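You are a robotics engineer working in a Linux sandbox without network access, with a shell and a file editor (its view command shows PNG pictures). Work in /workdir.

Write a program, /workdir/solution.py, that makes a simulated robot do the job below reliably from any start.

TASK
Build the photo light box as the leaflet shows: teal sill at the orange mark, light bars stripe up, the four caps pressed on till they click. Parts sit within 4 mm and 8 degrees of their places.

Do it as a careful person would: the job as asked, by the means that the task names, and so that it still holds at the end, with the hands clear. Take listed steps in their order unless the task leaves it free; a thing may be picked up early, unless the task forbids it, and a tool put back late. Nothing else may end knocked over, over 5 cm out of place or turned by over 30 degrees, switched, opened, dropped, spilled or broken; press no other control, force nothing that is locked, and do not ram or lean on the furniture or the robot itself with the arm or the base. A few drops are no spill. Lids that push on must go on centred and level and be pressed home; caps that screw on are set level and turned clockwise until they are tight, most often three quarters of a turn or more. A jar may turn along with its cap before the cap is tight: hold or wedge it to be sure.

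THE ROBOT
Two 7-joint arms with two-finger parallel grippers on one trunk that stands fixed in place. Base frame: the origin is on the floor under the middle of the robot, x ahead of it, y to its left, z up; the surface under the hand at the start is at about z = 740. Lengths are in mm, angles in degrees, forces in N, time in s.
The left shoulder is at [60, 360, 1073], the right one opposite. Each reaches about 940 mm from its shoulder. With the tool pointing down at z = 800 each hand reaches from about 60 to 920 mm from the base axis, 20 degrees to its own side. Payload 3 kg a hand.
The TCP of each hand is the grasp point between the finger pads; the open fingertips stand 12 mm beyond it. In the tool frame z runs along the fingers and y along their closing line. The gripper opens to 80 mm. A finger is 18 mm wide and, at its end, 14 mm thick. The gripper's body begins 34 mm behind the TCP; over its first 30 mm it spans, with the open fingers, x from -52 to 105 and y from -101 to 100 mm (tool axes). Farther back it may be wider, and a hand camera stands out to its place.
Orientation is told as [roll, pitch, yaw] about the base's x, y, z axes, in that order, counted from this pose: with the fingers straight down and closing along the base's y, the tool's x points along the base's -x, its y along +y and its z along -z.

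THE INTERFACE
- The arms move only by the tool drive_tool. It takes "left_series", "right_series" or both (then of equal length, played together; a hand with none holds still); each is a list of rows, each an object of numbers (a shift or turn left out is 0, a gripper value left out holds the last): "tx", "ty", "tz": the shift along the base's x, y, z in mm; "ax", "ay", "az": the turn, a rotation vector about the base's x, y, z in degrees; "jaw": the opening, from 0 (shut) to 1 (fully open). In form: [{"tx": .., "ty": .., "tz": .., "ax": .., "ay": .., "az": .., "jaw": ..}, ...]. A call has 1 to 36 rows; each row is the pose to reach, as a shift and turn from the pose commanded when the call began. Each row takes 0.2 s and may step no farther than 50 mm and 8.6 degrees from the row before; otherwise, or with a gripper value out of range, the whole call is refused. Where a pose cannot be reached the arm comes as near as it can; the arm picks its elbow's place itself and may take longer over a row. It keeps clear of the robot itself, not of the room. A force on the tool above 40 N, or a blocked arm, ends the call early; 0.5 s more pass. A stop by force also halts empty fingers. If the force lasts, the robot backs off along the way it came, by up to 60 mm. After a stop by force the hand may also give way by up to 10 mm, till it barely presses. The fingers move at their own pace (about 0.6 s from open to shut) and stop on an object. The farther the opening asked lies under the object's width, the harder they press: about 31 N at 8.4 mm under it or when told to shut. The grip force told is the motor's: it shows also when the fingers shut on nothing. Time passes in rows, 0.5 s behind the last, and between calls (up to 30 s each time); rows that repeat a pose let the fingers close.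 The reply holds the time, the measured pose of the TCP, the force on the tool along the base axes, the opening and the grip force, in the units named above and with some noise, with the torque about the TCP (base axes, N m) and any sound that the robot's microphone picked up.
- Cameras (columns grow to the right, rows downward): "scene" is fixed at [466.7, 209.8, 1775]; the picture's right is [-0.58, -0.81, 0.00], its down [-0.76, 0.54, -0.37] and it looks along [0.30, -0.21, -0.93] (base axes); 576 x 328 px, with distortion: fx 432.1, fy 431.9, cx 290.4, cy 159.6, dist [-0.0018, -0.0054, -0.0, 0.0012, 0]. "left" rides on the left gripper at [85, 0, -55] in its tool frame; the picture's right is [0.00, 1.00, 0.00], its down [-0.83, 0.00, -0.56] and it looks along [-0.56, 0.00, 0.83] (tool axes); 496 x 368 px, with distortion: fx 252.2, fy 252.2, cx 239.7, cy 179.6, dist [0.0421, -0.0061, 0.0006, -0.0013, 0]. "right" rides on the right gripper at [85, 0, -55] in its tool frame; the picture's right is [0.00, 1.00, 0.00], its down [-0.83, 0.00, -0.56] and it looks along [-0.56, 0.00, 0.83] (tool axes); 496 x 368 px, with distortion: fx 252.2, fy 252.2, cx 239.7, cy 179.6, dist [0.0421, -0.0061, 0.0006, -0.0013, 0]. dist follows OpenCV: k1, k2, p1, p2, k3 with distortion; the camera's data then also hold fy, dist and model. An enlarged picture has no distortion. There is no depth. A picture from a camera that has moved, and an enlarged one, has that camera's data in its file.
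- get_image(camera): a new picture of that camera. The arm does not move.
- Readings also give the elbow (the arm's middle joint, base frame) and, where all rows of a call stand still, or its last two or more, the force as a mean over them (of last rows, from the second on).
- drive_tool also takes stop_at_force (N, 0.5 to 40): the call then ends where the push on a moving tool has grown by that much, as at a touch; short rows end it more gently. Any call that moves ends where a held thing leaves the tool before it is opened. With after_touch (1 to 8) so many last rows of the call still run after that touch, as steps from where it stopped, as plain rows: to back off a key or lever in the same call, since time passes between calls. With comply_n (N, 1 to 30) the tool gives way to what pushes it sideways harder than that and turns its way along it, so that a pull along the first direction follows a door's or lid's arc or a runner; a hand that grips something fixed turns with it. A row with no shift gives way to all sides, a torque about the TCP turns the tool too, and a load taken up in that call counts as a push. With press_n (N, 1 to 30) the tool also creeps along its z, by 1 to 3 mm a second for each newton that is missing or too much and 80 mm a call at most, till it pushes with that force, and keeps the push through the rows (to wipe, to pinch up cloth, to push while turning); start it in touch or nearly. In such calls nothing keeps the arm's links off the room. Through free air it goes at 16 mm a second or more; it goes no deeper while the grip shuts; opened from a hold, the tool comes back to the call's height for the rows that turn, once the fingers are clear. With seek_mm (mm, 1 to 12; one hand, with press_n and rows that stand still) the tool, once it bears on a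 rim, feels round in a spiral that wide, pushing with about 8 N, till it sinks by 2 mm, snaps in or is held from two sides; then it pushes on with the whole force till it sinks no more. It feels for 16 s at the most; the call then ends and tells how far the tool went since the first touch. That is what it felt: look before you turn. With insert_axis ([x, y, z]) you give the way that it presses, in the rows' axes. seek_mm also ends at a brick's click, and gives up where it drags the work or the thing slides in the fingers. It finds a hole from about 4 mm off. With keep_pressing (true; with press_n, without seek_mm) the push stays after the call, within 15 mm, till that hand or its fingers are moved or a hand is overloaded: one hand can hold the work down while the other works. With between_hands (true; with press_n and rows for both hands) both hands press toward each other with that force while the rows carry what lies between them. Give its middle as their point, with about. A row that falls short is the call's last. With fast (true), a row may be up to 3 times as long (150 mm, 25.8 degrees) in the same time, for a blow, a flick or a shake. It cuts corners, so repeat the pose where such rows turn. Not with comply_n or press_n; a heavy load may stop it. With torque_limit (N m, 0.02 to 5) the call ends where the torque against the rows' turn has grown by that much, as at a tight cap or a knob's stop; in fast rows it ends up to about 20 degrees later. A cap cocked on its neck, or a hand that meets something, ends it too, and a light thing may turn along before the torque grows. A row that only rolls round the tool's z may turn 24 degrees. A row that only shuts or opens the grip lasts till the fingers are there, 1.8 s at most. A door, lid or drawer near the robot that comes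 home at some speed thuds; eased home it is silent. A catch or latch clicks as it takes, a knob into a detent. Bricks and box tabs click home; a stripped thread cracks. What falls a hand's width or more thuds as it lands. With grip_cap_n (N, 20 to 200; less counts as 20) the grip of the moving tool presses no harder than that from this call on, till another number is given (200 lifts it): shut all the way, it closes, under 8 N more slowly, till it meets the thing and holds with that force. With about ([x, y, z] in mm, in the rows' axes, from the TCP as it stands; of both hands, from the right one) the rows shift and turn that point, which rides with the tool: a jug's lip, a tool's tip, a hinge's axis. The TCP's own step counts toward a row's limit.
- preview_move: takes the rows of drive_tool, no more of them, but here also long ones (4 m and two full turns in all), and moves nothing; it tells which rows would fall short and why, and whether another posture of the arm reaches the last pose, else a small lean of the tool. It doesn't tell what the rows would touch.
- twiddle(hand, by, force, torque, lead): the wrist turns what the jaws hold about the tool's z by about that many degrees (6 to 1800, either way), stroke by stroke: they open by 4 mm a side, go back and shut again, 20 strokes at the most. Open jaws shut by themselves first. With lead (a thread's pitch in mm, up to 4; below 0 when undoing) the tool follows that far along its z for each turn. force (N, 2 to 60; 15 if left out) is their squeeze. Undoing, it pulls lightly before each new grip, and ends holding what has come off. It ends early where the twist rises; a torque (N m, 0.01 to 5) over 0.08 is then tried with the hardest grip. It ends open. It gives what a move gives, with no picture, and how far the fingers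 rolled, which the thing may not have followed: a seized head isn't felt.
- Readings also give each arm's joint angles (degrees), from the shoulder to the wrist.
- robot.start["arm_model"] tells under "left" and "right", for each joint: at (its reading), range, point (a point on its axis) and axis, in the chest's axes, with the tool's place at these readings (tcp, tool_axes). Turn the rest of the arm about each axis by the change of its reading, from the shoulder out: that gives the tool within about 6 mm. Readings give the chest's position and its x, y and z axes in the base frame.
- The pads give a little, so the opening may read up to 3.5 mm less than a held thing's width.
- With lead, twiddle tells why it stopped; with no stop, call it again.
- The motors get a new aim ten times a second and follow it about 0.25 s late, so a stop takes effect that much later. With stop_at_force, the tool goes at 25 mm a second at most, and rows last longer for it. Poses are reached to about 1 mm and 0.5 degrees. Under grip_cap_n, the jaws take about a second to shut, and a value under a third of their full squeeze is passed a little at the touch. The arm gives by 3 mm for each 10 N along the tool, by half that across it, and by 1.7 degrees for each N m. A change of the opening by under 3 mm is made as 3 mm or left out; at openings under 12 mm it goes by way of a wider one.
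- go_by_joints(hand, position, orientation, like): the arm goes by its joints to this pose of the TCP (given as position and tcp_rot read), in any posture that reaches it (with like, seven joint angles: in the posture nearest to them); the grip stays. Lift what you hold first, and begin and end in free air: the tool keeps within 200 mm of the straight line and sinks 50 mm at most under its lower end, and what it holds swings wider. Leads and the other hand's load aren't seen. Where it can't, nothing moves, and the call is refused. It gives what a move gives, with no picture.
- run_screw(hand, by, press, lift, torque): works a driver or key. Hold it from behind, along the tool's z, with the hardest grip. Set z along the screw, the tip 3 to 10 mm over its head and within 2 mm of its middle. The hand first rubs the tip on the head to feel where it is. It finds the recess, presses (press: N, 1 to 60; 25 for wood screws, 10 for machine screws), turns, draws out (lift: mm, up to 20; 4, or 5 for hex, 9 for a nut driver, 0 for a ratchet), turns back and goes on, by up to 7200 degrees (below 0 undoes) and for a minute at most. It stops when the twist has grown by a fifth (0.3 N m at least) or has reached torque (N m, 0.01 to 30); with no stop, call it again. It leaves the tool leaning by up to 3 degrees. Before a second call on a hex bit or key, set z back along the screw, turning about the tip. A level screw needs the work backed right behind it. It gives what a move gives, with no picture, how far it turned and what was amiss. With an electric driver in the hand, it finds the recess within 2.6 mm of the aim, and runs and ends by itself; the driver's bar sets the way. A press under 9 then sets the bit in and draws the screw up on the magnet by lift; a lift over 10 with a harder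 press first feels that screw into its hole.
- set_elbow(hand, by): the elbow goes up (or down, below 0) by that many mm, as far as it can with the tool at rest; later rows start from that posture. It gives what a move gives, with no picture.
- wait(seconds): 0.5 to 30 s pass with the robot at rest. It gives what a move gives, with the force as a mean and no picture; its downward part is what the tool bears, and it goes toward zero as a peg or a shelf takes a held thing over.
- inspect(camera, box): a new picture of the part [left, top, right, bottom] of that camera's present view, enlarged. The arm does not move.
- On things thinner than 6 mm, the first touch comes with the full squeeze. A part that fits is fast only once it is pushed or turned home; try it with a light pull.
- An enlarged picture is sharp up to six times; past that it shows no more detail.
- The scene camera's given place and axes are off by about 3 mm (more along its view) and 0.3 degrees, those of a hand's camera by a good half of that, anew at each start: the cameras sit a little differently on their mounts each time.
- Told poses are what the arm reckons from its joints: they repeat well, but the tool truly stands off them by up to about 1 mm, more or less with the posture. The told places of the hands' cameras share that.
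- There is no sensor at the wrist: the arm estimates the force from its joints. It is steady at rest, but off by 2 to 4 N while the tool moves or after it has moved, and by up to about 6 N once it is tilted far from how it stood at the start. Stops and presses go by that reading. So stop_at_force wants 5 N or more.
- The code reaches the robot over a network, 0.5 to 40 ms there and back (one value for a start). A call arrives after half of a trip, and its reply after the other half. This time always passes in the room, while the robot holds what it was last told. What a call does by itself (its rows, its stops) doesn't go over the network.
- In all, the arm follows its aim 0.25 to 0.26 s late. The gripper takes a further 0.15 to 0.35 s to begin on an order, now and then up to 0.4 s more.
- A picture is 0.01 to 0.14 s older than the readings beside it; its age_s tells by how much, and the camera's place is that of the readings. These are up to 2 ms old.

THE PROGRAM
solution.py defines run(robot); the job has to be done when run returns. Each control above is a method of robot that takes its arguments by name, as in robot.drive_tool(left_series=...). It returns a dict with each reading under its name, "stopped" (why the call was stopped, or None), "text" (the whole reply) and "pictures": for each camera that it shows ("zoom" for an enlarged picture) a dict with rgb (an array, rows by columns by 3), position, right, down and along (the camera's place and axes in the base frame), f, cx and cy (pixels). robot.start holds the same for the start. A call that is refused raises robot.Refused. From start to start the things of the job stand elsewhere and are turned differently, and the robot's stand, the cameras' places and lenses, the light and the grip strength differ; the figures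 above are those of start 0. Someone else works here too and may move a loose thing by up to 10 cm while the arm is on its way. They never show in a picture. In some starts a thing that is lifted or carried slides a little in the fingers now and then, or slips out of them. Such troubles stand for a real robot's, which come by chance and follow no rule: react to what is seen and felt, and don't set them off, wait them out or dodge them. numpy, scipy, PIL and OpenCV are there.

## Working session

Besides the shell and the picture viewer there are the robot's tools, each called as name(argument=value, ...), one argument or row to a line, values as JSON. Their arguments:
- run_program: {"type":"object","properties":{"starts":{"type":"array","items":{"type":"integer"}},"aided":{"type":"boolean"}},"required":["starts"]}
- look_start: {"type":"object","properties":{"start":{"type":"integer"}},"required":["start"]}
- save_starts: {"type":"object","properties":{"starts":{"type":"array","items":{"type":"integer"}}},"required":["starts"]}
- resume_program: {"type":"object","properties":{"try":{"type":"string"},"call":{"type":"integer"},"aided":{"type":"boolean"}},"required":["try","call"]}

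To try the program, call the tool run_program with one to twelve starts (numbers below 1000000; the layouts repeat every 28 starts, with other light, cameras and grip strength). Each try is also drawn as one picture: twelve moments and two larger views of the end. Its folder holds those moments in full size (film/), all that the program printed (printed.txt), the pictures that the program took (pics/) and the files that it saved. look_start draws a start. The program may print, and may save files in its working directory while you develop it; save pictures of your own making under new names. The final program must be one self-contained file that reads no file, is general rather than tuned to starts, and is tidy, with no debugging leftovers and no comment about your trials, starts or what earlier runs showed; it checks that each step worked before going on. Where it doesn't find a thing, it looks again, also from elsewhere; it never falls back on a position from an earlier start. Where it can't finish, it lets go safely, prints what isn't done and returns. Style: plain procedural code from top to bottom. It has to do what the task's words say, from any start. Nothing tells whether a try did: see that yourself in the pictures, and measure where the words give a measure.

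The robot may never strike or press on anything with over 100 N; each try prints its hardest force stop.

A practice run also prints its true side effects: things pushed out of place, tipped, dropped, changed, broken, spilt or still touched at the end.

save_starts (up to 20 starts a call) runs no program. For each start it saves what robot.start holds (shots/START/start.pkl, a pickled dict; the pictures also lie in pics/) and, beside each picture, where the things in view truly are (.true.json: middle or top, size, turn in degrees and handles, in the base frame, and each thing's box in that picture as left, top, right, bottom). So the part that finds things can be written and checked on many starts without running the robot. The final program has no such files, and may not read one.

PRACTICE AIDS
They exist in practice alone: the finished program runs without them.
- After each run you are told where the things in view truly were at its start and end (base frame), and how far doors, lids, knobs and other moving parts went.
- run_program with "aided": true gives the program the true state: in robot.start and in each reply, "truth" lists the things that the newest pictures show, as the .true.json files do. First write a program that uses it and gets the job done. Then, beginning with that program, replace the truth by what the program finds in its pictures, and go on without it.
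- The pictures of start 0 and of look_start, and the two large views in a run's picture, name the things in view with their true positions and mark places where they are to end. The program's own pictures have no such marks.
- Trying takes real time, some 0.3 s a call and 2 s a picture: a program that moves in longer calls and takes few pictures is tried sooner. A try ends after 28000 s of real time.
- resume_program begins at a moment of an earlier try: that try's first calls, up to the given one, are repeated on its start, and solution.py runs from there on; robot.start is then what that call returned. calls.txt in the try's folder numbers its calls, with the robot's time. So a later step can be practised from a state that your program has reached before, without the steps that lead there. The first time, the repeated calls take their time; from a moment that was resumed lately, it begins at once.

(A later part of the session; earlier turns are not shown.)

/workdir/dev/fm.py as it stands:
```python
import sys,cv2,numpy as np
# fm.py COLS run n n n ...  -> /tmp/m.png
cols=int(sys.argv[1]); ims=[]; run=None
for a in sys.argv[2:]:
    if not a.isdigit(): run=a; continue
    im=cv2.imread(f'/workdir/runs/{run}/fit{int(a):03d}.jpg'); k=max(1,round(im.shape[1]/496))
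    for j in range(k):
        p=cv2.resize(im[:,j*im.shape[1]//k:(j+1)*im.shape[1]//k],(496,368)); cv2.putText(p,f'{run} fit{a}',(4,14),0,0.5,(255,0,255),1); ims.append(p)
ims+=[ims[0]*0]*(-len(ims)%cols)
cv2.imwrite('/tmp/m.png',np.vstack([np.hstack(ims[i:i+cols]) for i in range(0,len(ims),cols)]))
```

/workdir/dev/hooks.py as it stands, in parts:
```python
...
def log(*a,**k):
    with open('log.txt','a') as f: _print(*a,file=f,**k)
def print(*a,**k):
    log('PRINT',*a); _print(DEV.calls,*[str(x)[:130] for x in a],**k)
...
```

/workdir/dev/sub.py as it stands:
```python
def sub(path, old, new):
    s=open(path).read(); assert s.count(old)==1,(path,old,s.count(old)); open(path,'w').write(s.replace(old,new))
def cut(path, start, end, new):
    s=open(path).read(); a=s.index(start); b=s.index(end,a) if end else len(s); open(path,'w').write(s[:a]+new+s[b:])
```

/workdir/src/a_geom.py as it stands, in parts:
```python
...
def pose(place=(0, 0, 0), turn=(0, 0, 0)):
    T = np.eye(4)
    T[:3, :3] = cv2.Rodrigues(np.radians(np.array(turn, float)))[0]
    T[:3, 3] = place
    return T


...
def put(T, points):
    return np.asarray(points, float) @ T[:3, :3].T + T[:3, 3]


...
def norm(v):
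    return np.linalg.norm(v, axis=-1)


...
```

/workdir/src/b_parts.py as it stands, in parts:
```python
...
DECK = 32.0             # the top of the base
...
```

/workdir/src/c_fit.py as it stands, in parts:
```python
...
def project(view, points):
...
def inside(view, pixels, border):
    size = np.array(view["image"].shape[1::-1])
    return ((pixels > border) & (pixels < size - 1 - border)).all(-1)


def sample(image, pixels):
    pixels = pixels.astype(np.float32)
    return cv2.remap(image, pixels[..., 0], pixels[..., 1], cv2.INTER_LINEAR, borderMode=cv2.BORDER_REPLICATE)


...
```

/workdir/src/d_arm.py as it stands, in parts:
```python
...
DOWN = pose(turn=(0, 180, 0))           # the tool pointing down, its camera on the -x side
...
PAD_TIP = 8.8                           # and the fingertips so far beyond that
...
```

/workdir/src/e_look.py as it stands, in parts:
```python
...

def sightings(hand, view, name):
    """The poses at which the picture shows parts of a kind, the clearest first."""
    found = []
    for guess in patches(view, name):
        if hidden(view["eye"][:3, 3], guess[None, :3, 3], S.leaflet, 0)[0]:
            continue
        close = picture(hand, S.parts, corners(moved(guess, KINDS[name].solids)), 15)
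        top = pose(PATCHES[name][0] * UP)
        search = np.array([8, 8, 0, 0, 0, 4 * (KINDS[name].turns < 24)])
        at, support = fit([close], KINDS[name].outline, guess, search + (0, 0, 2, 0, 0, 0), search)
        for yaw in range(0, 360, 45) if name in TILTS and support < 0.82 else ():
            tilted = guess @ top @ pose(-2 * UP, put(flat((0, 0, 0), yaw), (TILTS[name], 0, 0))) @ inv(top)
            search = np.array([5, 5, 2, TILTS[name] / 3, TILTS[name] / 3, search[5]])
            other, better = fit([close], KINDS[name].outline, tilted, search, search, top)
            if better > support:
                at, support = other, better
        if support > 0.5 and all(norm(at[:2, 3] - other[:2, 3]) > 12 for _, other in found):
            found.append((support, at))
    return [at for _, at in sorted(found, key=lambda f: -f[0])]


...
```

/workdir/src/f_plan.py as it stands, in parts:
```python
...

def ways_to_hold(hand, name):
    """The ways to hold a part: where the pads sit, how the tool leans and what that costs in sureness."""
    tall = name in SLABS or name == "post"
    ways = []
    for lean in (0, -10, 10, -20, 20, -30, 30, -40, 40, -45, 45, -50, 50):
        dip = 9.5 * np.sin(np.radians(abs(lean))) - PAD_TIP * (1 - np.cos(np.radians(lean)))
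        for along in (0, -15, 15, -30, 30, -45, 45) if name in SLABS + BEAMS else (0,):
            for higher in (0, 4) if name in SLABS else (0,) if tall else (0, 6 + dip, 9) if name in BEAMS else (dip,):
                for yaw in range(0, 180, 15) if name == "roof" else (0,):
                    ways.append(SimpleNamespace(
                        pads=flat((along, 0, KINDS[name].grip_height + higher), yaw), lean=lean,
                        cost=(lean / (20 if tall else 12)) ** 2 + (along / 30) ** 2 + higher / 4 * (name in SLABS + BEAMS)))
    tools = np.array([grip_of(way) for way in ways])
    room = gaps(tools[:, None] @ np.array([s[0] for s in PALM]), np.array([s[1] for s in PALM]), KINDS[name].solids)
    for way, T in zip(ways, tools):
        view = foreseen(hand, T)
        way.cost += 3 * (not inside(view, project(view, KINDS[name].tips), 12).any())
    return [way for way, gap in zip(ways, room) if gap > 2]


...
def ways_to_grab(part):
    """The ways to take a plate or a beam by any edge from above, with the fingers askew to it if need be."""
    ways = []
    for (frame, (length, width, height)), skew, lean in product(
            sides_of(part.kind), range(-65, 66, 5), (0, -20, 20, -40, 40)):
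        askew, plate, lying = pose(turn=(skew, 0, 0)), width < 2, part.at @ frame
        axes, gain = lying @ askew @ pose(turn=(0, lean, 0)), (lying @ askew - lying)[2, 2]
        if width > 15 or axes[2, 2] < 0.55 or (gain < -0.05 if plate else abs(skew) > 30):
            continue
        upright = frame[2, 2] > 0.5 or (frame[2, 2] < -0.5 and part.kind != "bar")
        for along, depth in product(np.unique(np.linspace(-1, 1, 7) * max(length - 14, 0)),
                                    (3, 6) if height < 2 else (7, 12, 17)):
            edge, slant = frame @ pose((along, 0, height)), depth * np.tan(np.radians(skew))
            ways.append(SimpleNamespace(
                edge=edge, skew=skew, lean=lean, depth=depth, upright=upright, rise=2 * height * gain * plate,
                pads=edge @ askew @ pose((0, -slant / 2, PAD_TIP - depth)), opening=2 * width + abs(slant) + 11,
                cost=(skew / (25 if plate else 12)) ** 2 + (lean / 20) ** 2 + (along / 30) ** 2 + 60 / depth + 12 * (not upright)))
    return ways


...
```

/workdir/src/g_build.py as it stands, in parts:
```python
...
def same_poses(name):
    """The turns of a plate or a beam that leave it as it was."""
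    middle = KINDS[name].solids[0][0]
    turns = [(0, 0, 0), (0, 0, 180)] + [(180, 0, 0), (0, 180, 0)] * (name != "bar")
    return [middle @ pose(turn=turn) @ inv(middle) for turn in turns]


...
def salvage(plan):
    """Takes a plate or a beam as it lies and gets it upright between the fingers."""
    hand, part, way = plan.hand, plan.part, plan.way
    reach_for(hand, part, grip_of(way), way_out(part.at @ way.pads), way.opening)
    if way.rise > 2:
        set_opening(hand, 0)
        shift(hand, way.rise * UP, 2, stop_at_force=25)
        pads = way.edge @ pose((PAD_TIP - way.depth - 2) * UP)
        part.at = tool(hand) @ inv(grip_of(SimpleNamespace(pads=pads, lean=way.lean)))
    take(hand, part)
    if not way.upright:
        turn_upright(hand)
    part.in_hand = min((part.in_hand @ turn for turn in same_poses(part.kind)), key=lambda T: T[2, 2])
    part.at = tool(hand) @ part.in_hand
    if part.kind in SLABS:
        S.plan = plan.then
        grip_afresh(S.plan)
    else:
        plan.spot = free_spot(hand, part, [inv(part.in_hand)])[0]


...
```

View /tmp/m.png

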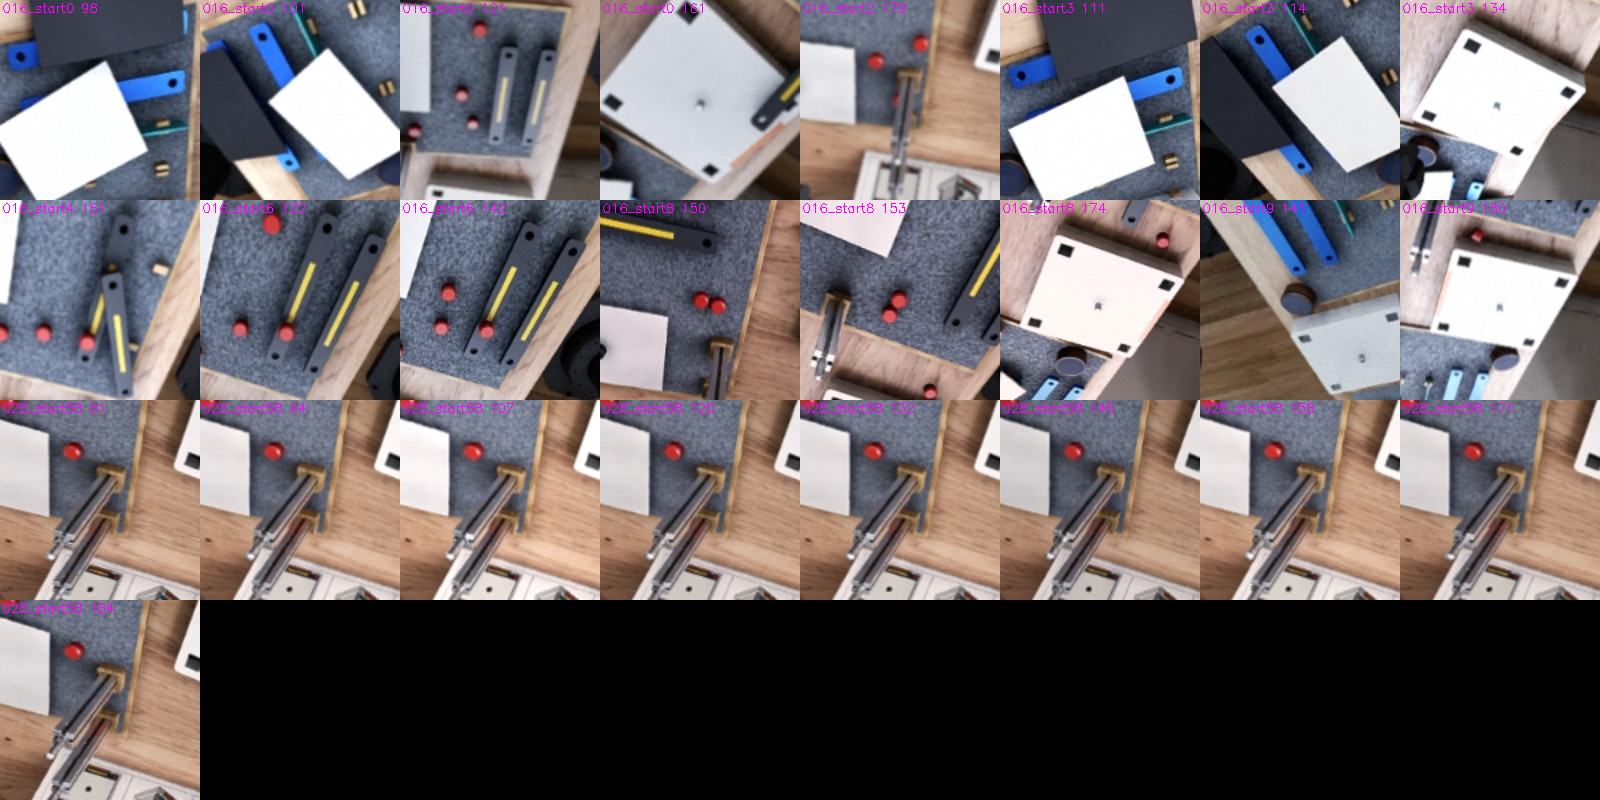

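```bash
cd /workdir; python3 - <<'E'
exec(open('dev/sub.py').read())
sub('src/e_look.py','''def sightings(''','''def marked(view, at):
    """Whether the base, if it stands at that pose, is more orange where its mark should be than beside it."""
    pixels = project(view, put(at, [[(x, y, DECK) for y in range(-45, 46, 5)] for x in (-91, -83)]))
    warmth = sample(view["image"], pixels) @ (1, 0, -1)
    return np.median((warmth[0] - warmth[1]) * inside(view, pixels[0], 1)) > 15


def sightings(''')
sub('src/e_look.py','''        if support > 0.5 and all(norm(at[:2, 3] - other[:2, 3]) > 12 for _, other in found):
            found.append((support, at))
    return [at for _, at in sorted(found, key=lambda f: -f[0])]
''','''        if support > 0.5 and (name != "base" or marked(close, at)):
            found.append((support, at))
    found = [at for _, at in sorted(found, key=lambda f: -f[0])]
    return [at for k, at in enumerate(found) if all(norm((at - other)[:2, 3]) > 12 for other in found[:k])]
''')
E
cat > dev/grabs.sh <<'E'
#!/bin/bash
# grabs.sh run call : log lines of that grab
d=/workdir/runs/$1; grep -A${3:-9} "^GRAB.*call $2\$" $d/log.txt | awk 'NR>1 && /checkpoint|FOUND/{exit} {print}' | cut -c1-140; awk -v c=$2 -v n=${4:-14} '$1>c+1 && $1<=c+n' $d/joints.txt | sed -e 's/drive_tool //' -e 's/\] \[[^]]*, [^]]*, [^]]*, [^]]*, [^]]*\] /] /' 
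E
for x in "56 357" "56 429" "56 460" "57 454" "59 436" "60 507" "61 378"; do set -- $x; echo "== $x"; bash dev/grabs.sh 028_start$1 $2 9 12; done
```

```text
== 56 357
GRAB diffuser left cost 12 skew 60 lean 0 depth 12 rise 79 upright True open 35 tooltilt 18 edge [756.73 293.87 785.22] call 357
  fit107 measure sup 0.11 at [654.5  301.69 763.53] d [-2.4   0.71  0.23] [-0.56 -1.88 -0.11]
PRINT again the diffuser is not where it was
359 [779.1, 309.2, 869.4] [-18.6, -0.3, -92.9] [-0.3, -0.6, -1.1] 34.6
361 wait [779.1, 309.1, 869.6] [-18.6, -0.3, -92.9] [-0.3, -0.7, -1.1] 34.6
362 [779.7, 308.9, 959.1] [-18.6, -0.3, -92.9] [0.4, 0.3, -1.3] 34.6
363 [547.9, 329.7, 1079.9] [-0.1, 0.3, -15.8] [1.1, -0.3, 0.7] 34.6
364 [547.6, 329.8, 1079.9] [-0.1, 0.4, -15.8] [0.5, -0.1, 1.0] 80.1
365 wait [547.6, 329.8, 1079.9] [-0.1, 0.4, -15.8] [0.6, -0.1, 1.0] 80.1
367 [645.9, 408.8, 1080.3] [0.0, -0.4, -85.8] [-0.5, 0.5, -0.5] 80.1
368 wait [645.9, 408.7, 1080.4] [0.1, -0.4, -85.8] [-0.3, 0.4, -0.4] 80.1
== 56 429
GRAB diffuser left cost 32 skew 65 lean 0 depth 7 rise 117 upright False open 29 tooltilt 19 edge [752.16 297.14 763.1 ] call 429
  fit118 measure sup 0.18 at [680.06 205.18 756.2 ] d [ 3.02  0.95 -0.88] [-0.65  0.8  -1.59]
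PRINT again the diffuser is not where it was
431 
432 [718.5, 311.2, 826.9] [-19.1, 1.0, 13.9] [0.2, 1.3, -2.3] 29.1
434 wait [718.4, 311.4, 826.9] [-19.1, 0.9, 13.9] [0.3, 1.2, -2.4] 29.1
435 [718.4, 311.0, 916.7] [-19.1, 0.9, 13.9] [-0.3, 1.2, -2.2] 29.1
436 [579.5, 253.1, 1079.9] [0.2, -0.3, -23.8] [0.9, 0.1, -0.4] 29.1
437 [579.8, 252.9, 1080.4] [0.1, -0.1, -23.7] [1.0, 0.6, -0.7] 80.1
438 wait [579.8, 253.0, 1080.4] [0.1, -0.1, -23.7] [1.0, 0.6, -0.7] 80.1
440 [687.4, 318.5, 1079.7] [-0.3, -0.1, -94.0] [0.1, 0.7, -1.2] 80.1
441 wait [687.3, 318.3, 1079.9] [-0.3, -0.1, -93.9] [0.1, 0.8, -1.2] 80.1
== 56 460
GRAB diffuser left cost 15 skew -50 lean 0 depth 17 rise 77 upright True open 34 tooltilt 43 edge [644.25 208.13 783.57] call 460
  fit119 measure sup 0.89 at [673.63 162.92 768.39] d [-0.51  0.19 -0.29] [0.03 0.03 0.22]
  fit120 measure sup 0.98 at [673.49 162.9  768.46] d [ 0.08  0.05 -0.13] [ 0.06 -0.07 -0.01]
  fit121 measure sup 0.93 at [673.57 162.89 768.43] d [ 0.02  0.04 -0.07] [ 0.02 -0.04 -0.04]
  STOP 474 stopped in row 18 (left hand): the force on the tool changed by as much as was asked
PRINT again the left arm fell short
PLAN diffuser left 0.2 0 [ 0.  0. 95.] 0 0
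  fit122 measure sup 0.35 at [791.98 276.97 750.89] d [-0.95 -2.61  3.31] [ 0.37 -0.27  2.21]
PRINT again the diffuser is not where it was
462 [580.2, 178.2, 895.9] [40.1, 15.8, -56.4] [0.4, 0.6, 3.5] 34.6
464 [642.3, 209.2, 801.6] [39.9, 16.1, -56.6] [1.7, 1.0, 4.4] 34.6
465 [642.9, 208.8, 802.3] [39.9, 16.1, -56.6] [1.6, 1.4, 3.7] 34.6
466 [653.9, 212.6, 786.6] [39.9, 16.1, -56.6] [0.7, 0.8, 3.5] 34.6
468 [655.3, 211.0, 792.0] [41.4, 15.5, -56.5] [1.2, -1.5, 12.7] 16.1
469 [653.5, 212.3, 857.8] [39.9, 16.5, -56.7] [1.3, 0.7, 2.5] 2.6
470 [653.5, 212.3, 863.5] [39.8, 16.5, -56.7] [1.3, 0.6, 3.4] 2.3
471 [653.5, 212.2, 863.5] [39.8, 16.5, -56.7] [1.4, 0.6, 3.5] 2.3
472 [653.5, 213.2, 893.9] [39.8, 16.5, -56.7] [2.2, 0.1, 3.2] 2.3
== 57 454
GRAB diffuser left cost 13 skew 65 lean -20 depth 17 rise 80 upright True open 50 tooltilt 21 edge [839.65 271.72 781.42] call 454
  fit125 measure sup 0.93 at [744.18 229.21 757.62] d [ 0.02 -0.65 -0.58] [0.17 0.15 0.  ]
  STOP 459 stopped in row 6 (left hand): the force on the tool changed by as much as was asked
PRINT again the diffuser is not where it was
456 [803.4, 271.2, 863.3] [-13.3, -16.3, -71.0] [2.7, -0.3, -1.7] 49.9
458 [825.4, 269.4, 799.7] [-13.6, -16.7, -70.8] [2.2, 1.4, -1.3] 49.9
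459 [823.9, 267.5, 790.3] [-13.3, -16.7, -71.2] [3.8, 1.4, -0.8] 49.9
460 wait [823.0, 268.4, 790.3] [-13.4, -16.8, -70.8] [4.5, 0.7, -1.9] 49.9
461 [823.5, 269.4, 880.7] [-13.4, -16.7, -70.7] [2.6, -0.8, -1.9] 49.9
462 [635.5, 249.6, 1079.5] [-0.1, -0.1, -11.0] [1.4, 0.8, -1.5] 49.9
463 [635.6, 249.6, 1079.3] [-0.1, 0.0, -11.0] [1.4, 0.8, -1.6] 80.1
464 wait [635.6, 249.6, 1079.3] [-0.1, 0.0, -11.0] [1.4, 0.8, -1.7] 80.1
466 [726.9, 337.7, 1080.2] [0.0, -0.1, -80.6] [0.5, 1.5, -2.3] 80.1
== 59 436
GRAB diffuser left cost 33 skew -65 lean 0 depth 7 rise 119 upright False open 29 tooltilt 27 edge [611.79  76.55 764.24] call 436
  fit141 measure sup 0.80 at [684.32 112.43 750.51] d [-1.26  1.11 -1.9 ] [0.2  0.83 0.33]
  fit142 measure sup 0.63 at [684.17 111.56 750.38] d [0.08 0.35 0.82] [ 0.13 -0.3   0.06]
  fit143 measure sup 0.67 at [684.11 112.63 750.98] d [ 0.23 -0.5  -0.07] [-0.09  0.02 -0.24]
PRINT again the diffuser is not where it was
438 [594.5, 77.2, 852.5] [23.1, -14.3, -92.8] [-0.8, 0.5, 0.9] 29.2
440 [609.9, 80.1, 787.7] [23.5, -14.5, -93.4] [-0.1, 1.5, -0.1] 29.2
441 [616.2, 80.7, 772.4] [23.3, -14.4, -93.4] [-1.6, 2.9, 7.7] 29.4
443 [616.9, 80.2, 770.8] [23.6, -14.7, -93.5] [-0.2, 1.3, 6.7] 0.0
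444 [616.9, 80.7, 840.7] [23.5, -14.6, -93.5] [0.1, -1.2, -1.2] 0.0
445 [617.4, 80.8, 889.0] [23.5, -14.5, -93.4] [0.9, -0.5, -0.3] 0.0
446 [617.2, 80.5, 889.2] [23.5, -14.6, -93.5] [1.1, -0.3, -0.4] 0.0
447 [617.2, 80.6, 889.2] [23.5, -14.6, -93.5] [1.1, -0.3, -0.2] 19.0
448 wait [617.1, 80.6, 889.2] [23.5, -14.6, -93.5] [1.2, -0.3, -0.2] 19.0
== 60 507
GRAB diffuser left cost 16 skew -65 lean 0 depth 12 rise 99 upright True open 40 tooltilt 30 edge [574.71 188.08 763.76] call 507
  fit120 measure sup 0.88 at [602.63 162.19 766.83] d [-1.12 -0.12  2.58] [ 0.21 -0.38 -0.39]
  fit121 measure sup 0.86 at [602.39 161.78 766.89] d [-0.14  0.08 -0.45] [-0.09  0.02  0.03]
  fit122 measure sup 0.74 at [602.51 161.88 766.87] d [-0.14  0.05 -0.3 ] [-0.09  0.13  0.07]
  STOP 520 stopped in row 18 (left hand): the force on the tool changed by as much as was asked
  fit123 measure sup 0.34 at [700.01 120.01 747.82] d [-10.49   1.04   0.07] [ 0.14  0.06 -0.32]
PRINT again the diffuser is not where it was
509 [562.1, 175.1, 847.1] [29.5, -4.6, -46.6] [1.4, -0.7, 2.9] 39.4
511 [578.7, 190.7, 787.7] [29.0, -4.8, -47.0] [0.7, -0.4, 1.5] 39.4
512 [585.5, 197.2, 769.9] [29.0, -4.8, -47.0] [-0.7, -0.3, 1.9] 39.4
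514 [586.4, 196.3, 774.8] [30.3, -5.2, -47.1] [-1.4, 0.6, 10.0] 21.8
515 [585.5, 197.2, 842.9] [29.4, -4.8, -47.0] [0.2, -0.1, 5.1] 3.4
516 [585.1, 196.8, 869.2] [28.9, -4.8, -47.0] [1.5, -1.0, -0.5] 2.2
517 [585.1, 196.8, 869.1] [28.9, -4.8, -47.0] [1.5, -1.0, -0.5] 2.2
518 [585.1, 197.7, 898.9] [28.9, -4.8, -47.0] [0.3, 0.2, 0.7] 2.2
519 [652.6, 123.3, 895.9] [-0.1, -0.2, -3.7] [-0.5, 0.8, -0.3] 2.2
== 61 378
GRAB diffuser left cost 15 skew 60 lean 0 depth 12 rise 89 upright True open 35 tooltilt 32 edge [562.42 592.26 775.36] call 378
  fit129 measure sup 0.91 at [586.2  477.12 763.82] d [0.02 0.16 0.72] [-0.    0.05 -0.1 ]
  fit130 measure sup 0.89 at [586.64 476.68 763.58] d [-0.   -0.24 -0.62] [ 0.14 -0.03  0.06]
  fit131 measure sup 0.82 at [586.64 476.72 763.53] d [-0.03 -0.3  -0.59] [ 0.23 -0.02 -0.1 ]
  STOP 391 stopped in row 18 (left hand): the force on the tool changed by as much as was asked
  fit132 measure sup 0.30 at [526.9  549.22 748.2 ] d [-9.83  0.68 -0.13] [ 0.04 -0.09 -0.37]
PRINT again the diffuser is not where it was
380 [483.7, 587.4, 844.8] [-29.9, -12.2, 39.0] [0.2, 0.1, -1.4] 34.6
382 [561.2, 593.1, 797.6] [-29.8, -11.8, 39.2] [-0.7, 0.7, 0.4] 34.6
383 [567.5, 585.3, 781.6] [-29.8, -11.8, 39.2] [-0.2, 0.8, 0.5] 34.6
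385 [569.0, 585.2, 786.4] [-31.1, -11.2, 39.8] [1.4, -0.4, 10.2] 14.6
386 [567.0, 585.2, 852.7] [-30.3, -11.6, 39.4] [1.4, -0.3, -0.7] 2.6
387 [567.3, 585.3, 870.2] [-29.8, -11.8, 39.2] [0.8, 1.4, -2.0] 2.2
388 [567.2, 585.4, 870.2] [-29.8, -11.8, 39.2] [0.8, 0.9, -2.0] 2.2
389 [567.1, 585.4, 900.4] [-29.8, -11.8, 39.2] [0.3, 0.5, -1.7] 2.2
390 [561.1, 578.7, 896.1] [-0.1, -0.2, 39.9] [-0.1, -0.4, -0.9] 2.2
```

```bash
cd /workdir; j(){ awk -v a=$2 -v b=$3 '$1>=a && $1<=b' runs/$1/joints.txt | sed -e 's/drive_tool //' -e 's/\] \[[^]]*, [^]]*, [^]]*, [^]]*, [^]]*\] /] /'; awk -v a=$2 -v b=$3 '$1>=a && $1<=b' runs/$1/truth.txt | grep -o "^[0-9]* \|$4[^;]*" | tr '\n' ' '; echo; }; j 028_start60 519 528 diffuser; j 028_start61 390 400 diffuser; j 028_start56 473 479 diffuser; j 028_start57 403 420 diffuser; python3 dev/fm.py 3 028_start60 123; cp /tmp/m.png /tmp/m1.png;  python3 dev/fm.py 3 028_start61 132;  cp /tmp/m.png /tmp/m2.png; python3 dev/fm.py 3 028_start56 107 118 122; python3 -c "
import cv2,numpy as np
a,b,c=[cv2.imread('/tmp/'+f+'.png') for f in('m1','m2','m')];a[:,496:992]=b[:,:496];cv2.imwrite('/tmp/m.png',np.vstack([a,c]))"
```

```text
519 [652.6, 123.3, 895.9] [-0.1, -0.2, -3.7] [-0.5, 0.8, -0.3] 2.2
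520 [653.1, 122.8, 855.6] [-0.1, -0.2, -3.7] [0.4, 1.3, 0.6] 2.2
521 [653.0, 122.9, 855.5] [-0.1, -0.2, -3.7] [0.2, 1.4, 0.5] 11.2
522 [689.9, 121.6, 845.7] [0.0, 0.2, 176.3] [1.2, 0.0, 0.0] 10.7
523 [689.9, 121.6, 845.7] [0.0, 0.2, 176.3] [1.4, 0.2, -0.1] 0.0
525 [689.9, 121.6, 845.7] [0.0, 0.2, 176.3] [1.3, 0.1, -0.1] 0.0
526 [689.9, 121.6, 845.7] [0.0, 0.2, 176.3] [1.3, 0.2, -0.1] 19.1
527 wait [689.9, 121.6, 845.7] [0.0, 0.2, 176.3] [1.2, 0.2, -0.1] 19.1
528 [689.4, 122.2, 936.5] [0.0, 0.3, 176.3] [0.6, 1.7, -0.9] 19.1
524  diffuser panel [646.0, -139.0, 824.0] -4.0 0 diffuser panel [686.0, 100.0, 749.0] -166.0 90 diffuser roof [812.0, -405.0, 761.0] -90.0 0 
390 [561.1, 578.7, 896.1] [-0.1, -0.2, 39.9] [-0.1, -0.4, -0.9] 2.2
391 [561.6, 578.8, 854.0] [-0.1, -0.3, 40.0] [0.3, 0.5, 1.4] 2.2
392 [561.7, 578.8, 854.0] [0.1, 0.2, 40.0] [0.0, -0.1, 0.0] 11.2
393 [518.9, 543.3, 845.8] [-0.4, -0.2, -140.6] [-0.1, -0.2, -0.5] 11.2
394 [518.9, 543.3, 845.7] [-0.4, -0.2, -140.6] [-0.1, -0.1, -0.5] 0.0
396 [518.9, 543.3, 845.7] [-0.3, -0.2, -140.6] [-0.4, -0.3, -0.8] 0.0
397 [518.9, 543.3, 845.7] [-0.3, -0.2, -140.6] [-0.1, -0.3, -0.5] 19.0
398 wait [518.9, 543.4, 845.7] [-0.4, -0.2, -140.6] [-0.3, -0.2, -0.5] 19.0
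399 [518.7, 542.7, 936.3] [-0.3, -0.2, -140.6] [0.5, -0.2, -0.6] 19.0
400 [416.6, 503.2, 1079.6] [0.2, 0.0, 21.9] [0.2, 0.2, 0.0] 19.0
395  diffuser panel [470.0, 584.0, 769.0] 11.0 97 diffuser panel [754.0, 390.0, 824.0] 52.0 0 diffuser roof [932.0, 205.0, 761.0] -50.0 0 
473 [796.4, 330.5, 890.7] [0.3, 0.0, -91.7] [-0.3, 0.1, -0.5] 2.3
474 [796.4, 330.8, 848.8] [0.3, 0.0, -91.8] [0.2, 0.9, 0.9] 2.3
475 [796.4, 330.8, 848.8] [0.3, 0.0, -91.8] [0.0, 1.1, 0.8] 11.4
476 [795.5, 278.9, 863.3] [-0.2, -0.1, 88.4] [-10.1, 9.4, 27.7] 12.0
477 wait [796.8, 277.7, 863.3] [-0.5, 0.0, 88.4] [-5.7, 7.3, 26.6] 11.2
478 [797.8, 276.9, 863.5] [-0.4, 0.0, 88.5] [-0.7, 0.9, 0.0] 26.5
479 [794.5, 275.3, 935.9] [-0.4, 0.0, 88.5] [0.5, 0.4, -0.9] 26.5

403 [629.7, 70.6, 1059.9] [-37.8, -62.2, 124.2] [-1.1, -1.1, 1.7] 2.6
404 [633.3, 168.7, 1047.3] [-33.5, 59.9, 60.6] [3.1, 3.2, -0.6] 2.4
405 [633.2, 168.7, 1047.2] [-33.5, 59.9, 60.6] [3.1, 3.3, -1.2] 2.4
406 [633.1, 168.6, 1047.3] [-33.5, 59.9, 60.6] [1.0, 1.0, -1.6] 2.4
407 [767.4, 247.6, 891.6] [0.0, -0.2, 83.6] [1.3, -0.7, -0.3] 2.4
408 [768.0, 246.6, 850.8] [0.0, -0.5, 83.6] [-0.5, 0.6, -0.8] 2.4
409 [767.2, 247.7, 850.6] [0.0, 0.0, 83.6] [0.0, -1.1, -1.7] 11.4
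410 [767.7, 248.3, 849.6] [0.3, -0.1, -93.9] [0.4, 2.1, 4.0] 24.0
411 [767.6, 248.5, 849.6] [0.1, -0.2, -94.5] [-0.4, 3.0, 8.8] 24.0
412 [768.4, 247.7, 849.7] [0.4, 0.2, -96.5] [0.7, 4.8, 11.6] 24.0
413 [767.7, 247.5, 849.5] [0.5, 0.2, -96.6] [2.3, 3.1, 16.0] 24.0
414 [767.8, 247.9, 849.5] [0.2, -0.2, -96.5] [2.2, 4.1, 19.8] 24.0
415 [767.3, 247.6, 849.5] [0.3, -0.1, -96.5] [2.9, 4.5, 25.6] 24.0
416 [767.3, 247.9, 849.4] [0.3, -0.1, -96.6] [2.1, 4.3, 30.4] 24.0
417 [767.8, 248.1, 849.5] [-0.1, -0.3, -96.6] [-0.9, 6.1, 34.7] 24.2
418 [768.0, 248.6, 849.7] [0.1, 0.0, -95.5] [-1.5, 2.4, 2.7] 23.8
419 wait [767.8, 249.1, 849.6] [0.1, 0.0, -95.5] [-1.4, 2.4, 2.2] 23.8
420 [768.7, 247.9, 868.8] [0.2, 0.0, -96.6] [0.5, 1.5, -1.6] 11.0
```

View /tmp/m.png

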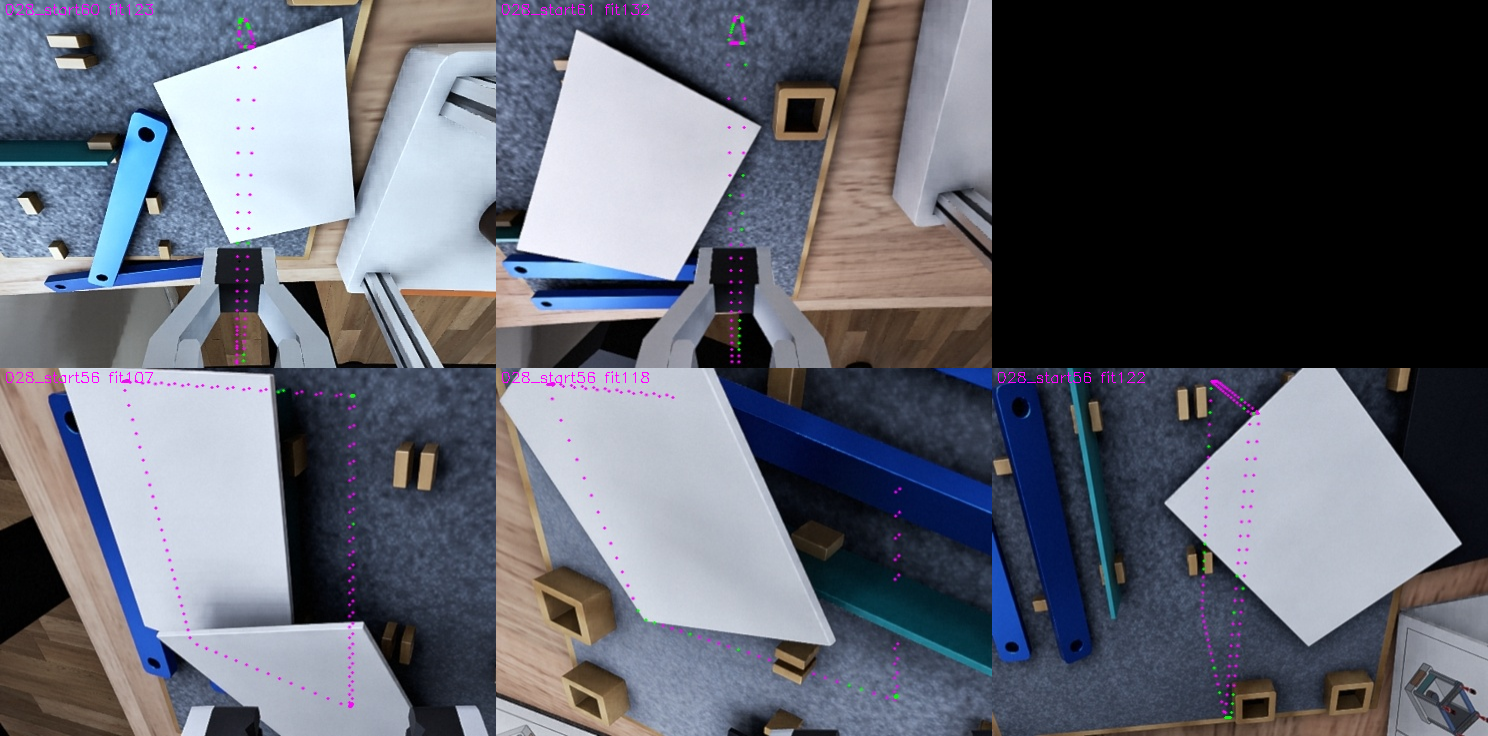

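```bash
cd /workdir; cat dev/slides.py | head -20; for d in runs/013_* runs/014_* runs/017_* runs/021_* runs/022_* runs/028_*; do python3 - $d <<'E'
import sys,re
d=sys.argv[1]
try: P=open(d+'/printed.txt').read(); L=open(d+'/log.txt').read().split('\n')
except: sys.exit()
n=sum('PLAN' in l for l in L); out=[]
for i,l in enumerate(L):
    if 'slipped out' in l and not any('FORCED' in x for x in L[max(i-3,0):i]):
        k=sum('PLAN' in x for x in L[:i]); f=[x for x in L[i:] if x.startswith('FOUND')][:1]
        out.append(f"#{k} "+re.search(r'the (\w+) slipped',l)[1]+' '+(f[0][6:60] if f else ''))
print(d[5:],n,out)
E
done
```

```text
exec(open('/workdir/dev/errs.py').read().split("if __name__")[0])
def samples(runs):
  for run in runs:
    tr=truths(run); last=None; prev=None
    for f in sorted(glob.glob(run+'/fit*.pkl')):
        n=int(f[-7:-4]); fresh=n in tr; last=tr.get(n,last)
        if not fresh: continue
        d=pickle.load(open(f,'rb'))
        if not d['kind'] or d['who']!='measure_in_hand': continue
        k=d['held'].kind; c=put(d['guess'],CZ[k]*UP)
        cand=[t for t in last if t[0]==NAME[k] and norm(t[1]-c)<25]
        yield run,n,k,d,(min(cand,key=lambda t:norm(t[1]-c)) if cand else None)
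if __name__=='__main__':
  tot=0
  for run,n,k,d,t in samples(sys.argv[1:]):
    if t is None: continue
    tot+=1
    e=(t[1]-put(d['guess'],CZ[k]*UP))@d['guess'][:3,:3]
    if norm(e)>2 or abs(t[3]-tilt_of(d['guess']))>1.6: print(run[5:],n,k,'true-guess',e,'tilt',t[3],round(tilt_of(d['guess']),1),'z',round(d['guess'][2,3]))
  print(tot)
013_start0 7 []
013_start1 0 []
013_start2 16 []
013_start3 18 []
013_start4 3 []
013_start5 5 []
013_start6 6 []
013_start9 16 []
014_start0 18 []
014_start1 18 []
014_start10 1 []
014_start11 14 []
014_start12 18 []
014_start13 18 []
014_start14 7 []
014_start15 18 []
014_start16 5 []
014_start4 18 []
014_start6 4 []
014_start8 8 []
017_start16 1 ['#1 plinth ']
017_start17 18 []
017_start18 18 []
017_start4 18 []
017_start5 12 ['#12 bar bar [789.52 146.32 759.48] tilt 78 17s']
017_start6 18 []
017_start7 18 []
017_start9 17 []
021_start0 6 []
021_start1 11 []
021_start10 2 []
021_start2 30 []
021_start3 6 ["#5 post post [667.32  96.4  756.85] tilt 90 142s ('err', array", "#5 post post [724.38 100.64 827.82] tilt 0 140s ('err', array("]
021_start5 2 []
021_start6 14 []
021_start8 7 []
022_start29 18 []
022_start32 10 ["#9 sill sill [773.9  215.48 753.39] tilt 25 29s ('err', array("]
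022_start33 19 []
022_start35 1 []
022_start38 9 ["#9 sill sill [764.21 320.52 758.82] tilt 41 45s ('err', array("]
022_start44 11 ["#11 rail rail [657.31 197.26 756.99] tilt 23 45s ('err', array("]
022_start46 18 []
022_start6 19 ["#14 cap cap [ 737.38 -403.36  756.88] tilt 90 66s ('err', arra"]
028_start56 17 []
028_start57 21 []
028_start58 0 []
028_start59 13 []
028_start60 24 []
028_start61 18 []
```

```bash
cd /workdir; python3 - <<'E'
exec(open('dev/sub.py').read())
sub('src/g_build.py',"part.in_hand = min((part.in_hand @ turn for turn in same_poses(part.kind)), key=lambda T: T[2, 2])","part.in_hand = max((part.in_hand @ turn for turn in same_poses(part.kind)), key=lambda T: np.trace(T @ DOWN))")
sub('src/f_plan.py',"edge, slant = frame @ pose((along, 0, height)), depth * np.tan(np.radians(skew))","edge, slant = frame @ pose((along, 0, height)), (depth + dip_of(lean) + 2) * np.tan(np.radians(skew))")
sub('src/f_plan.py',"        dip = 9.5 * np.sin(np.radians(abs(lean))) - PAD_TIP * (1 - np.cos(np.radians(lean)))\n","        dip = dip_of(lean)\n")
sub('src/f_plan.py','''def ways_to_hold(''','''def dip_of(lean):
    """How much lower the fingertips' corners come when the tool leans about the pads."""
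    return 9.5 * np.sin(np.radians(abs(lean))) - PAD_TIP * (1 - np.cos(np.radians(lean)))


def ways_to_hold(''')
E
grep -A40 "FOUND sill \[850" runs/028_start56/log.txt | grep -v checkpoint | tail -n +12| cut -c1-150; echo; grep -A60 "FORCED DROP rail 13" runs/028_start57/log.txt | grep -v checkpoint | cut -c1-150 | head -50
```

```text
  fit157 follow_slide sup 0.99 at [591.97  -8.49 921.38] d [0.59 0.   0.13] [-0.  0.  0.]
  fit158 follow_slide sup 0.99 at [591.93  -8.8  919.95] d [0.9  0.   0.21] [-0.  0.  0.]
  fit159 follow_slide sup 0.98 at [591.9   -9.11 918.52] d [1.21 0.   0.28] [-0.  0.  0.]
   lowered [-69.87   0.6  109.78  69.13  -0.36 109.12] [0.1, 0.7, 1.1]
   lowered [-69.97   0.5   90.64  69.02  -0.06  90.46] [-0.8, 0.8, 1.8]
  fit160 follow_slide sup 0.00 at [591.66  -7.78 862.75] d [ 0. -0.  0.] [-0.  0. -0.]
  fit161 follow_slide sup 1.00 at [591.66  -8.78 864.07] d [ 0.    0.13 -0.  ] [-0.   -2.52  0.  ]
   lowered [-69.68   0.06  24.77  69.32  -0.42  24.83] [-0.6, 1.4, 1.2]
  fit162 measure sup 0.92 at [591.15  -8.19 771.18] d [-0.   -0.23 -1.02] [0.03 0.01 0.01]
PLAN rail left 1.4 0 [0. 0. 4.] 0 0
  fit163 measure sup 0.12 at [620.8  282.32 756.88] d [-3.84  4.13  0.03] [ 0.   -0.01  0.01]
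PRINT again the rail is not where it was
FOUND rail [829.2  307.95 751.33] tilt 0 89s ('err', array([ 0.2 ,  0.95, -0.67]), 0)
PLAN rail left 1.4 0 [0. 0. 4.] 0 0
  fit164 measure sup 0.16 at [663.03 279.07 756.86] d [-1.94 -5.56  0.01] [-0.   -0.02  0.05]
PRINT again the rail is not where it was
FOUND rail [796.92 351.13 751.63] tilt 1 45s ('err', array([-0.08,  1.13, -0.37]), 180)
PLAN rail left 4.2 0 [-15.   0.  13.] 0 0
  fit165 measure sup 0.97 at [829.09 307.35 747.87] d [-0.44 -0.42  0.54] [-0.05  0.17 -0.03]
  STOP 913 stopped in row 5 (left hand): the force on the tool changed by as much as was asked
PRINT again the rail is not where it was
FOUND rail [788.41 278.16 750.93] tilt 1 45s ('err', array([-40.59, -28.84,  -1.07]), 0)

FORCED DROP rail 13 654
PRINT again the rail slipped out of the fingers
FOUND rail [775.99 310.75 771.91] tilt 13 50s ('err', array([ 0.99, -0.25,  0.91]), 13)
PLAN rail left 0.1 0 [0. 0. 4.] 0 0
  fit134 measure sup 0.89 at [775.76 310.02 767.48] d [-0.92 -0.76 -0.34] [0.12 0.43 0.02]
  STOP 691 stopped in row 4 (left hand): the force on the tool changed by as much as was asked
PRINT again the rail is not where it was
FOUND rail [775.91 310.   771.  ] tilt 13 50s ('err', array([ 0.91, -0.  , -0.  ]), 13)
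PLAN rail left 0.2 0 [0. 0. 4.] 0 0
  fit135 measure sup 0.89 at [775.53 309.27 767.1 ] d [-0.93 -0.89  0.23] [ 0.33  0.12 -0.09]
  STOP 726 stopped in row 4 (left hand): the force on the tool changed by as much as was asked
PRINT again the rail is not where it was
FOUND rail [853.08 399.84 760.92] tilt 1 52s ('err', array([ 1.08, -0.16,  0.92]), 0)
PLAN rail left 0.9 -10 [0. 0. 4.] 0 0
  fit136 measure sup 0.89 at [852.03 399.47 756.  ] d [-0.77 -0.74 -0.93] [0.62 0.16 0.02]
  fit137 measure sup 0.86 at [852.01 399.1  755.68] d [ 0.14 -0.33 -0.33] [ 0.01 -0.17 -0.04]
  fit138 measure sup 0.80 at [852.06 399.24 755.78] d [ 0.12 -0.18 -0.23] [-0.04 -0.11  0.02]
  fit139 measure_in_hand sup 0.83 at [852.08 399.53 785.45] d [-0.07  0.11 -0.13] [-0.02 -0.28  0.02]
  fit140 measure_in_hand sup 0.83 at [852.11 399.49 785.41] d [-0.15  0.14  1.83] [-0.02  0.17 -0.02]
  fit141 measure sup 0.68 at [571.04  53.33 746.27] d [-0.38  0.88  0.73] [0.17 0.19 0.21]
  fit142 measure sup 0.67 at [719.14  28.53 746.64] d [-1.47 -0.08  0.6 ] [ 0.09 -0.22 -0.31]
  fit143 measure_in_hand sup 0.83 at [644.72  41.09 930.26] d [ 0.03 -0.02 -0.09] [-0.07 -0.03  0.05]
  fit144 measure_in_hand sup 0.83 at [644.72  41.1  930.29] d [ 0.01 -0.04  1.94] [-0.08  0.38  0.03]
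   lowered [-74.97  -0.14  -0.15  75.03  -0.55  -0.44] [-1.3, 0.8, 1.8]
  fit145 measure sup 0.95 at [646.27  40.12 876.17] d [ 1.42 -0.44 -1.98] [ 0.01 -0.74  0.02]
PLAN rail left 1.9 0 [0. 0. 4.] 0 0
  fit146 measure sup 0.14 at [635.49 253.43 756.17] d [ 5.61 -5.31  0.04] [-0.    0.01  0.81]
PRINT again the rail is not where it was
FOUND rail [775.85 308.14 766.72] tilt 10 50s ('err', array([0.85, 0.14, 1.72]), 10)
PLAN rail left 1.6 0 [ 0.  0. 10.] 0 0
  fit147 measure sup 0.91 at [775.65 307.76 761.85] d [-0.72 -0.86 -0.76] [0.07 0.21 0.07]
  STOP 828 stopped in row 5 (left hand): the force on the tool changed by as much as was asked
PRINT again the rail is not where it was
FOUND rail [776.   307.95 765.84] tilt 10 30s ('err', array([ 1.  , -0.05,  0.84]), 10)
PLAN rail left 1.6 0 [ 0.  0. 10.] 0 0
  fit148 measure sup 0.88 at [775.53 307.79 761.77] d [-0.93 -0.65  0.08] [-0.12  0.46 -0.02]
  STOP 860 stopped in row 5 (left hand): the force on the tool changed by as much as was asked
PRINT again the rail is not where it was
FOUND rail [775.85 308.05 765.78] tilt 10 39s ('err', array([0.85, 0.05, 0.78]), 10)
PLAN rail left 1.6 0 [ 0.  0. 10.] 0 0
  fit149 measure sup 0.90 at [775.71 307.58 761.46] d [-0.58 -0.87 -0.23] [ 0.41  0.26 -0.03]
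  STOP 892 stopped in row 5 (left hand): the force on the tool changed by as much as was asked
PRINT again the rail is not where it was
FOUND rail [775.93 308.13 765.94] tilt 10 40s ('err', array([0.93, 0.13, 0.94]), 10)
PLAN rail left 1.6 0 [ 0.  0. 10.] 0 0
  fit150 measure sup 0.91 at [775.4  307.56 761.86] d [-0.84 -1.13  0.09] [0.07 0.32 0.06]
```

```bash
cd /workdir; cat dev/grab_test.py; for r in 021_start0 021_start8 021_start2 021_start5 021_start10; do echo == $r; grep -E "FOUND|no hand|found post|GAVE|gave" runs/$r/log.txt | cut -c1-110 | uniq | head -12; done
```

```text
exec(open('/workdir/dev/errs.py').read().split('def truths')[0])
import time
def show(plan):
    if not np.isfinite(plan.cost): return 'none'
    w=plan.way; T=plan.part.at@grip_of(w)
    return f'{plan.action.__name__} {plan.hand} cost {plan.cost:.0f} lean {w.lean} '+(f'skew {w.skew} depth {w.depth} span {w.span} upright {w.upright} open {w.opening:.0f}' if hasattr(w,'depth') else '')+f' tooltilt {180-tilt_of(T):.0f}'
def load_state(f):
    vars(S).update(pickle.load(open(f,'rb'))); S.now={}; S.busy=None
    for h in HANDS:
        T=parking(h); S.now[h+'_position']=T[:3,3]; S.now[h+'_tcp_rot']=[0,0,15*SIDE[h]]; S.now[h+'_grip_width']=80
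if __name__=='__main__':
  for f in sys.argv[1:]:
    load_state(f)
    name,places=next((n,p) for n,p in STEPS if len(placed(n))<len(p) and any(q.spread[0]==3 for q in loose(n)))
    part=[q for q in loose(name) if q.spread[0]==3][0]; place=sorted(places,key=lambda place:-norm((S.base.at@place)[:2,3]))[len(placed(name))]
    t=time.time()
    try: r=show(choose([part],place))
    except Trouble as e: r=str(e)
    print(f,name,f'tilt {tilt_of(part.at):.0f}',r,f'{time.time()-t:.0f}s',flush=True)
== 021_start0
FOUND plinth [719.19 118.24 758.18] tilt 180 54s ('err', array([-1.81,  0.24, -0.82]), 0)
FOUND plinth [722.88 166.12 758.42] tilt 180 85s ('err', array([-1.12,  0.12, -0.58]), 0)
FOUND plinth [712.09 151.6  775.43] tilt 90 227s ('err', array([-0.91,  0.6 ,  0.43]), 90)
FOUND plinth [719.   145.11 758.19] tilt 180 87s ('err', array([-2.  ,  0.11, -0.81]), 0)
FOUND plinth [644.29 138.51 775.74] tilt 90 172s ('err', array([-1.71, -0.49,  0.74]), 90)
FOUND plinth [632.96 125.16 775.09] tilt 90 82s ('err', array([-2.04,  0.16,  0.09]), 90)
FOUND plinth [695.25 145.18 758.32] tilt 179 74s ('err', array([-1.75,  0.18, -0.68]), 0)
FOUND plinth [644.75 153.   776.34] tilt 90 164s ('err', array([-1.25, -0.  ,  1.34]), 90)
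FOUND plinth [630.31 146.36 775.85] tilt 89 75s ('err', array([-1.69,  0.36,  0.85]), 90)
FOUND plinth [695.57 145.73 758.39] tilt 180 84s ('err', array([-1.43, -0.27, -0.61]), 0)
FOUND plinth [644.29 150.33 775.84] tilt 90 56s ('err', array([-1.71,  0.33,  0.84]), 90)
FOUND plinth [641.61 148.24 775.09] tilt 86 71s ('err', array([-1.39,  0.24,  0.09]), 86)
== 021_start8
FOUND post [ 816.79 -201.21  827.8 ] tilt 0 171s ('err', array([0.79, 0.79, 0.8 ]), 0)
== checkpoint found post call 152 t 231.4
FOUND post [ 886.79 -197.98  827.77] tilt 0 132s ('err', array([0.79, 1.02, 0.77]), 0)
== checkpoint found post call 250 t 394.9
FOUND post [823.34  18.08 748.88] tilt 90 151s ('err', array([ 0.34,  1.08, -0.12]), 90)
== checkpoint found post call 315 t 519.4
PRINT again no hand can bring the post to its place
FOUND post [823.61  17.7  748.1 ] tilt 90 190s ('err', array([ 0.61,  0.7 , -0.9 ]), 90)
== checkpoint found post call 343 t 593.0
PRINT again no hand can bring the post to its place
FOUND post [823.38  17.68 748.86] tilt 90 174s ('err', array([ 0.38,  0.68, -0.14]), 90)
== checkpoint found post call 371 t 669.6
== 021_start2
FOUND plinth [695.56  71.05 760.53] tilt 0 51s ('err', array([0.56, 0.05, 1.53]), 0)
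FOUND post [ 824.99 -134.29  749.46] tilt 90 166s ('err', array([0.99, 0.71, 0.46]), 90)
== checkpoint found post call 205 t 315.9
PRINT again no hand can bring the post to its place
FOUND post [ 826.58 -161.67  749.68] tilt 90 167s ('err', array([  2.58, -26.67,   0.68]), 90)
== checkpoint found post call 283 t 467.7
FOUND post [ 761.34 -176.76  751.82] tilt 89 335s ('err', array([0.34, 0.24, 0.82]), 89)
== checkpoint found post call 353 t 652.8
FOUND post [687.39  80.63 757.21] tilt 90 189s ('err', array([ 0.39, -0.37,  0.21]), 90)
== checkpoint found post call 399 t 783.4
FOUND post [747.62  63.39 827.81] tilt 0 139s ('err', array([0.62, 0.39, 0.81]), 0)
== checkpoint found post call 441 t 891.5
== 021_start5
FOUND plinth [502.04 493.2  758.69] tilt 179 39s ('err', array([ 0.04, -0.8 , -0.31]), 0)
FOUND plinth [433.41 452.18 775.05] tilt 89 193s ('err', array([-1.59, -1.82,  0.05]), 90)
FOUND plinth [436.99 445.41 759.54] tilt 180 78s ('err', array([-0.01, -0.59,  0.54]), 180)
FOUND plinth [437.76 446.08 775.8 ] tilt 90 64s ('err', array([-0.24, -0.92,  0.8 ]), 90)
FOUND plinth [435.   443.08 758.33] tilt 180 91s ('err', array([ 0.  , -0.92, -0.67]), 0)
FOUND plinth [444.96 441.06 775.27] tilt 90 228s ('err', array([ 0.96, -0.94,  0.27]), 90)
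FOUND plinth [443.45 420.87 775.14] tilt 90 79s ('err', array([ 0.45, -1.13,  0.14]), 90)
PRINT GAVE UP plinth the left arm was stopped: stopped in row 2 (left hand): the arm was blocked; the commande
FOUND post [694.06 522.39 781.39] tilt 90 171s ('err', array([ 0.06, -0.61,  0.39]), 90)
== checkpoint found post call 494 t 932.3
FOUND post [478.19 430.14 757.31] tilt 90 165s ('err', array([ 0.19, -0.86,  0.31]), 90)
== checkpoint found post call 537 t 1041.7
== 021_start10
PRINT GAVE UP post the post did not go in
```

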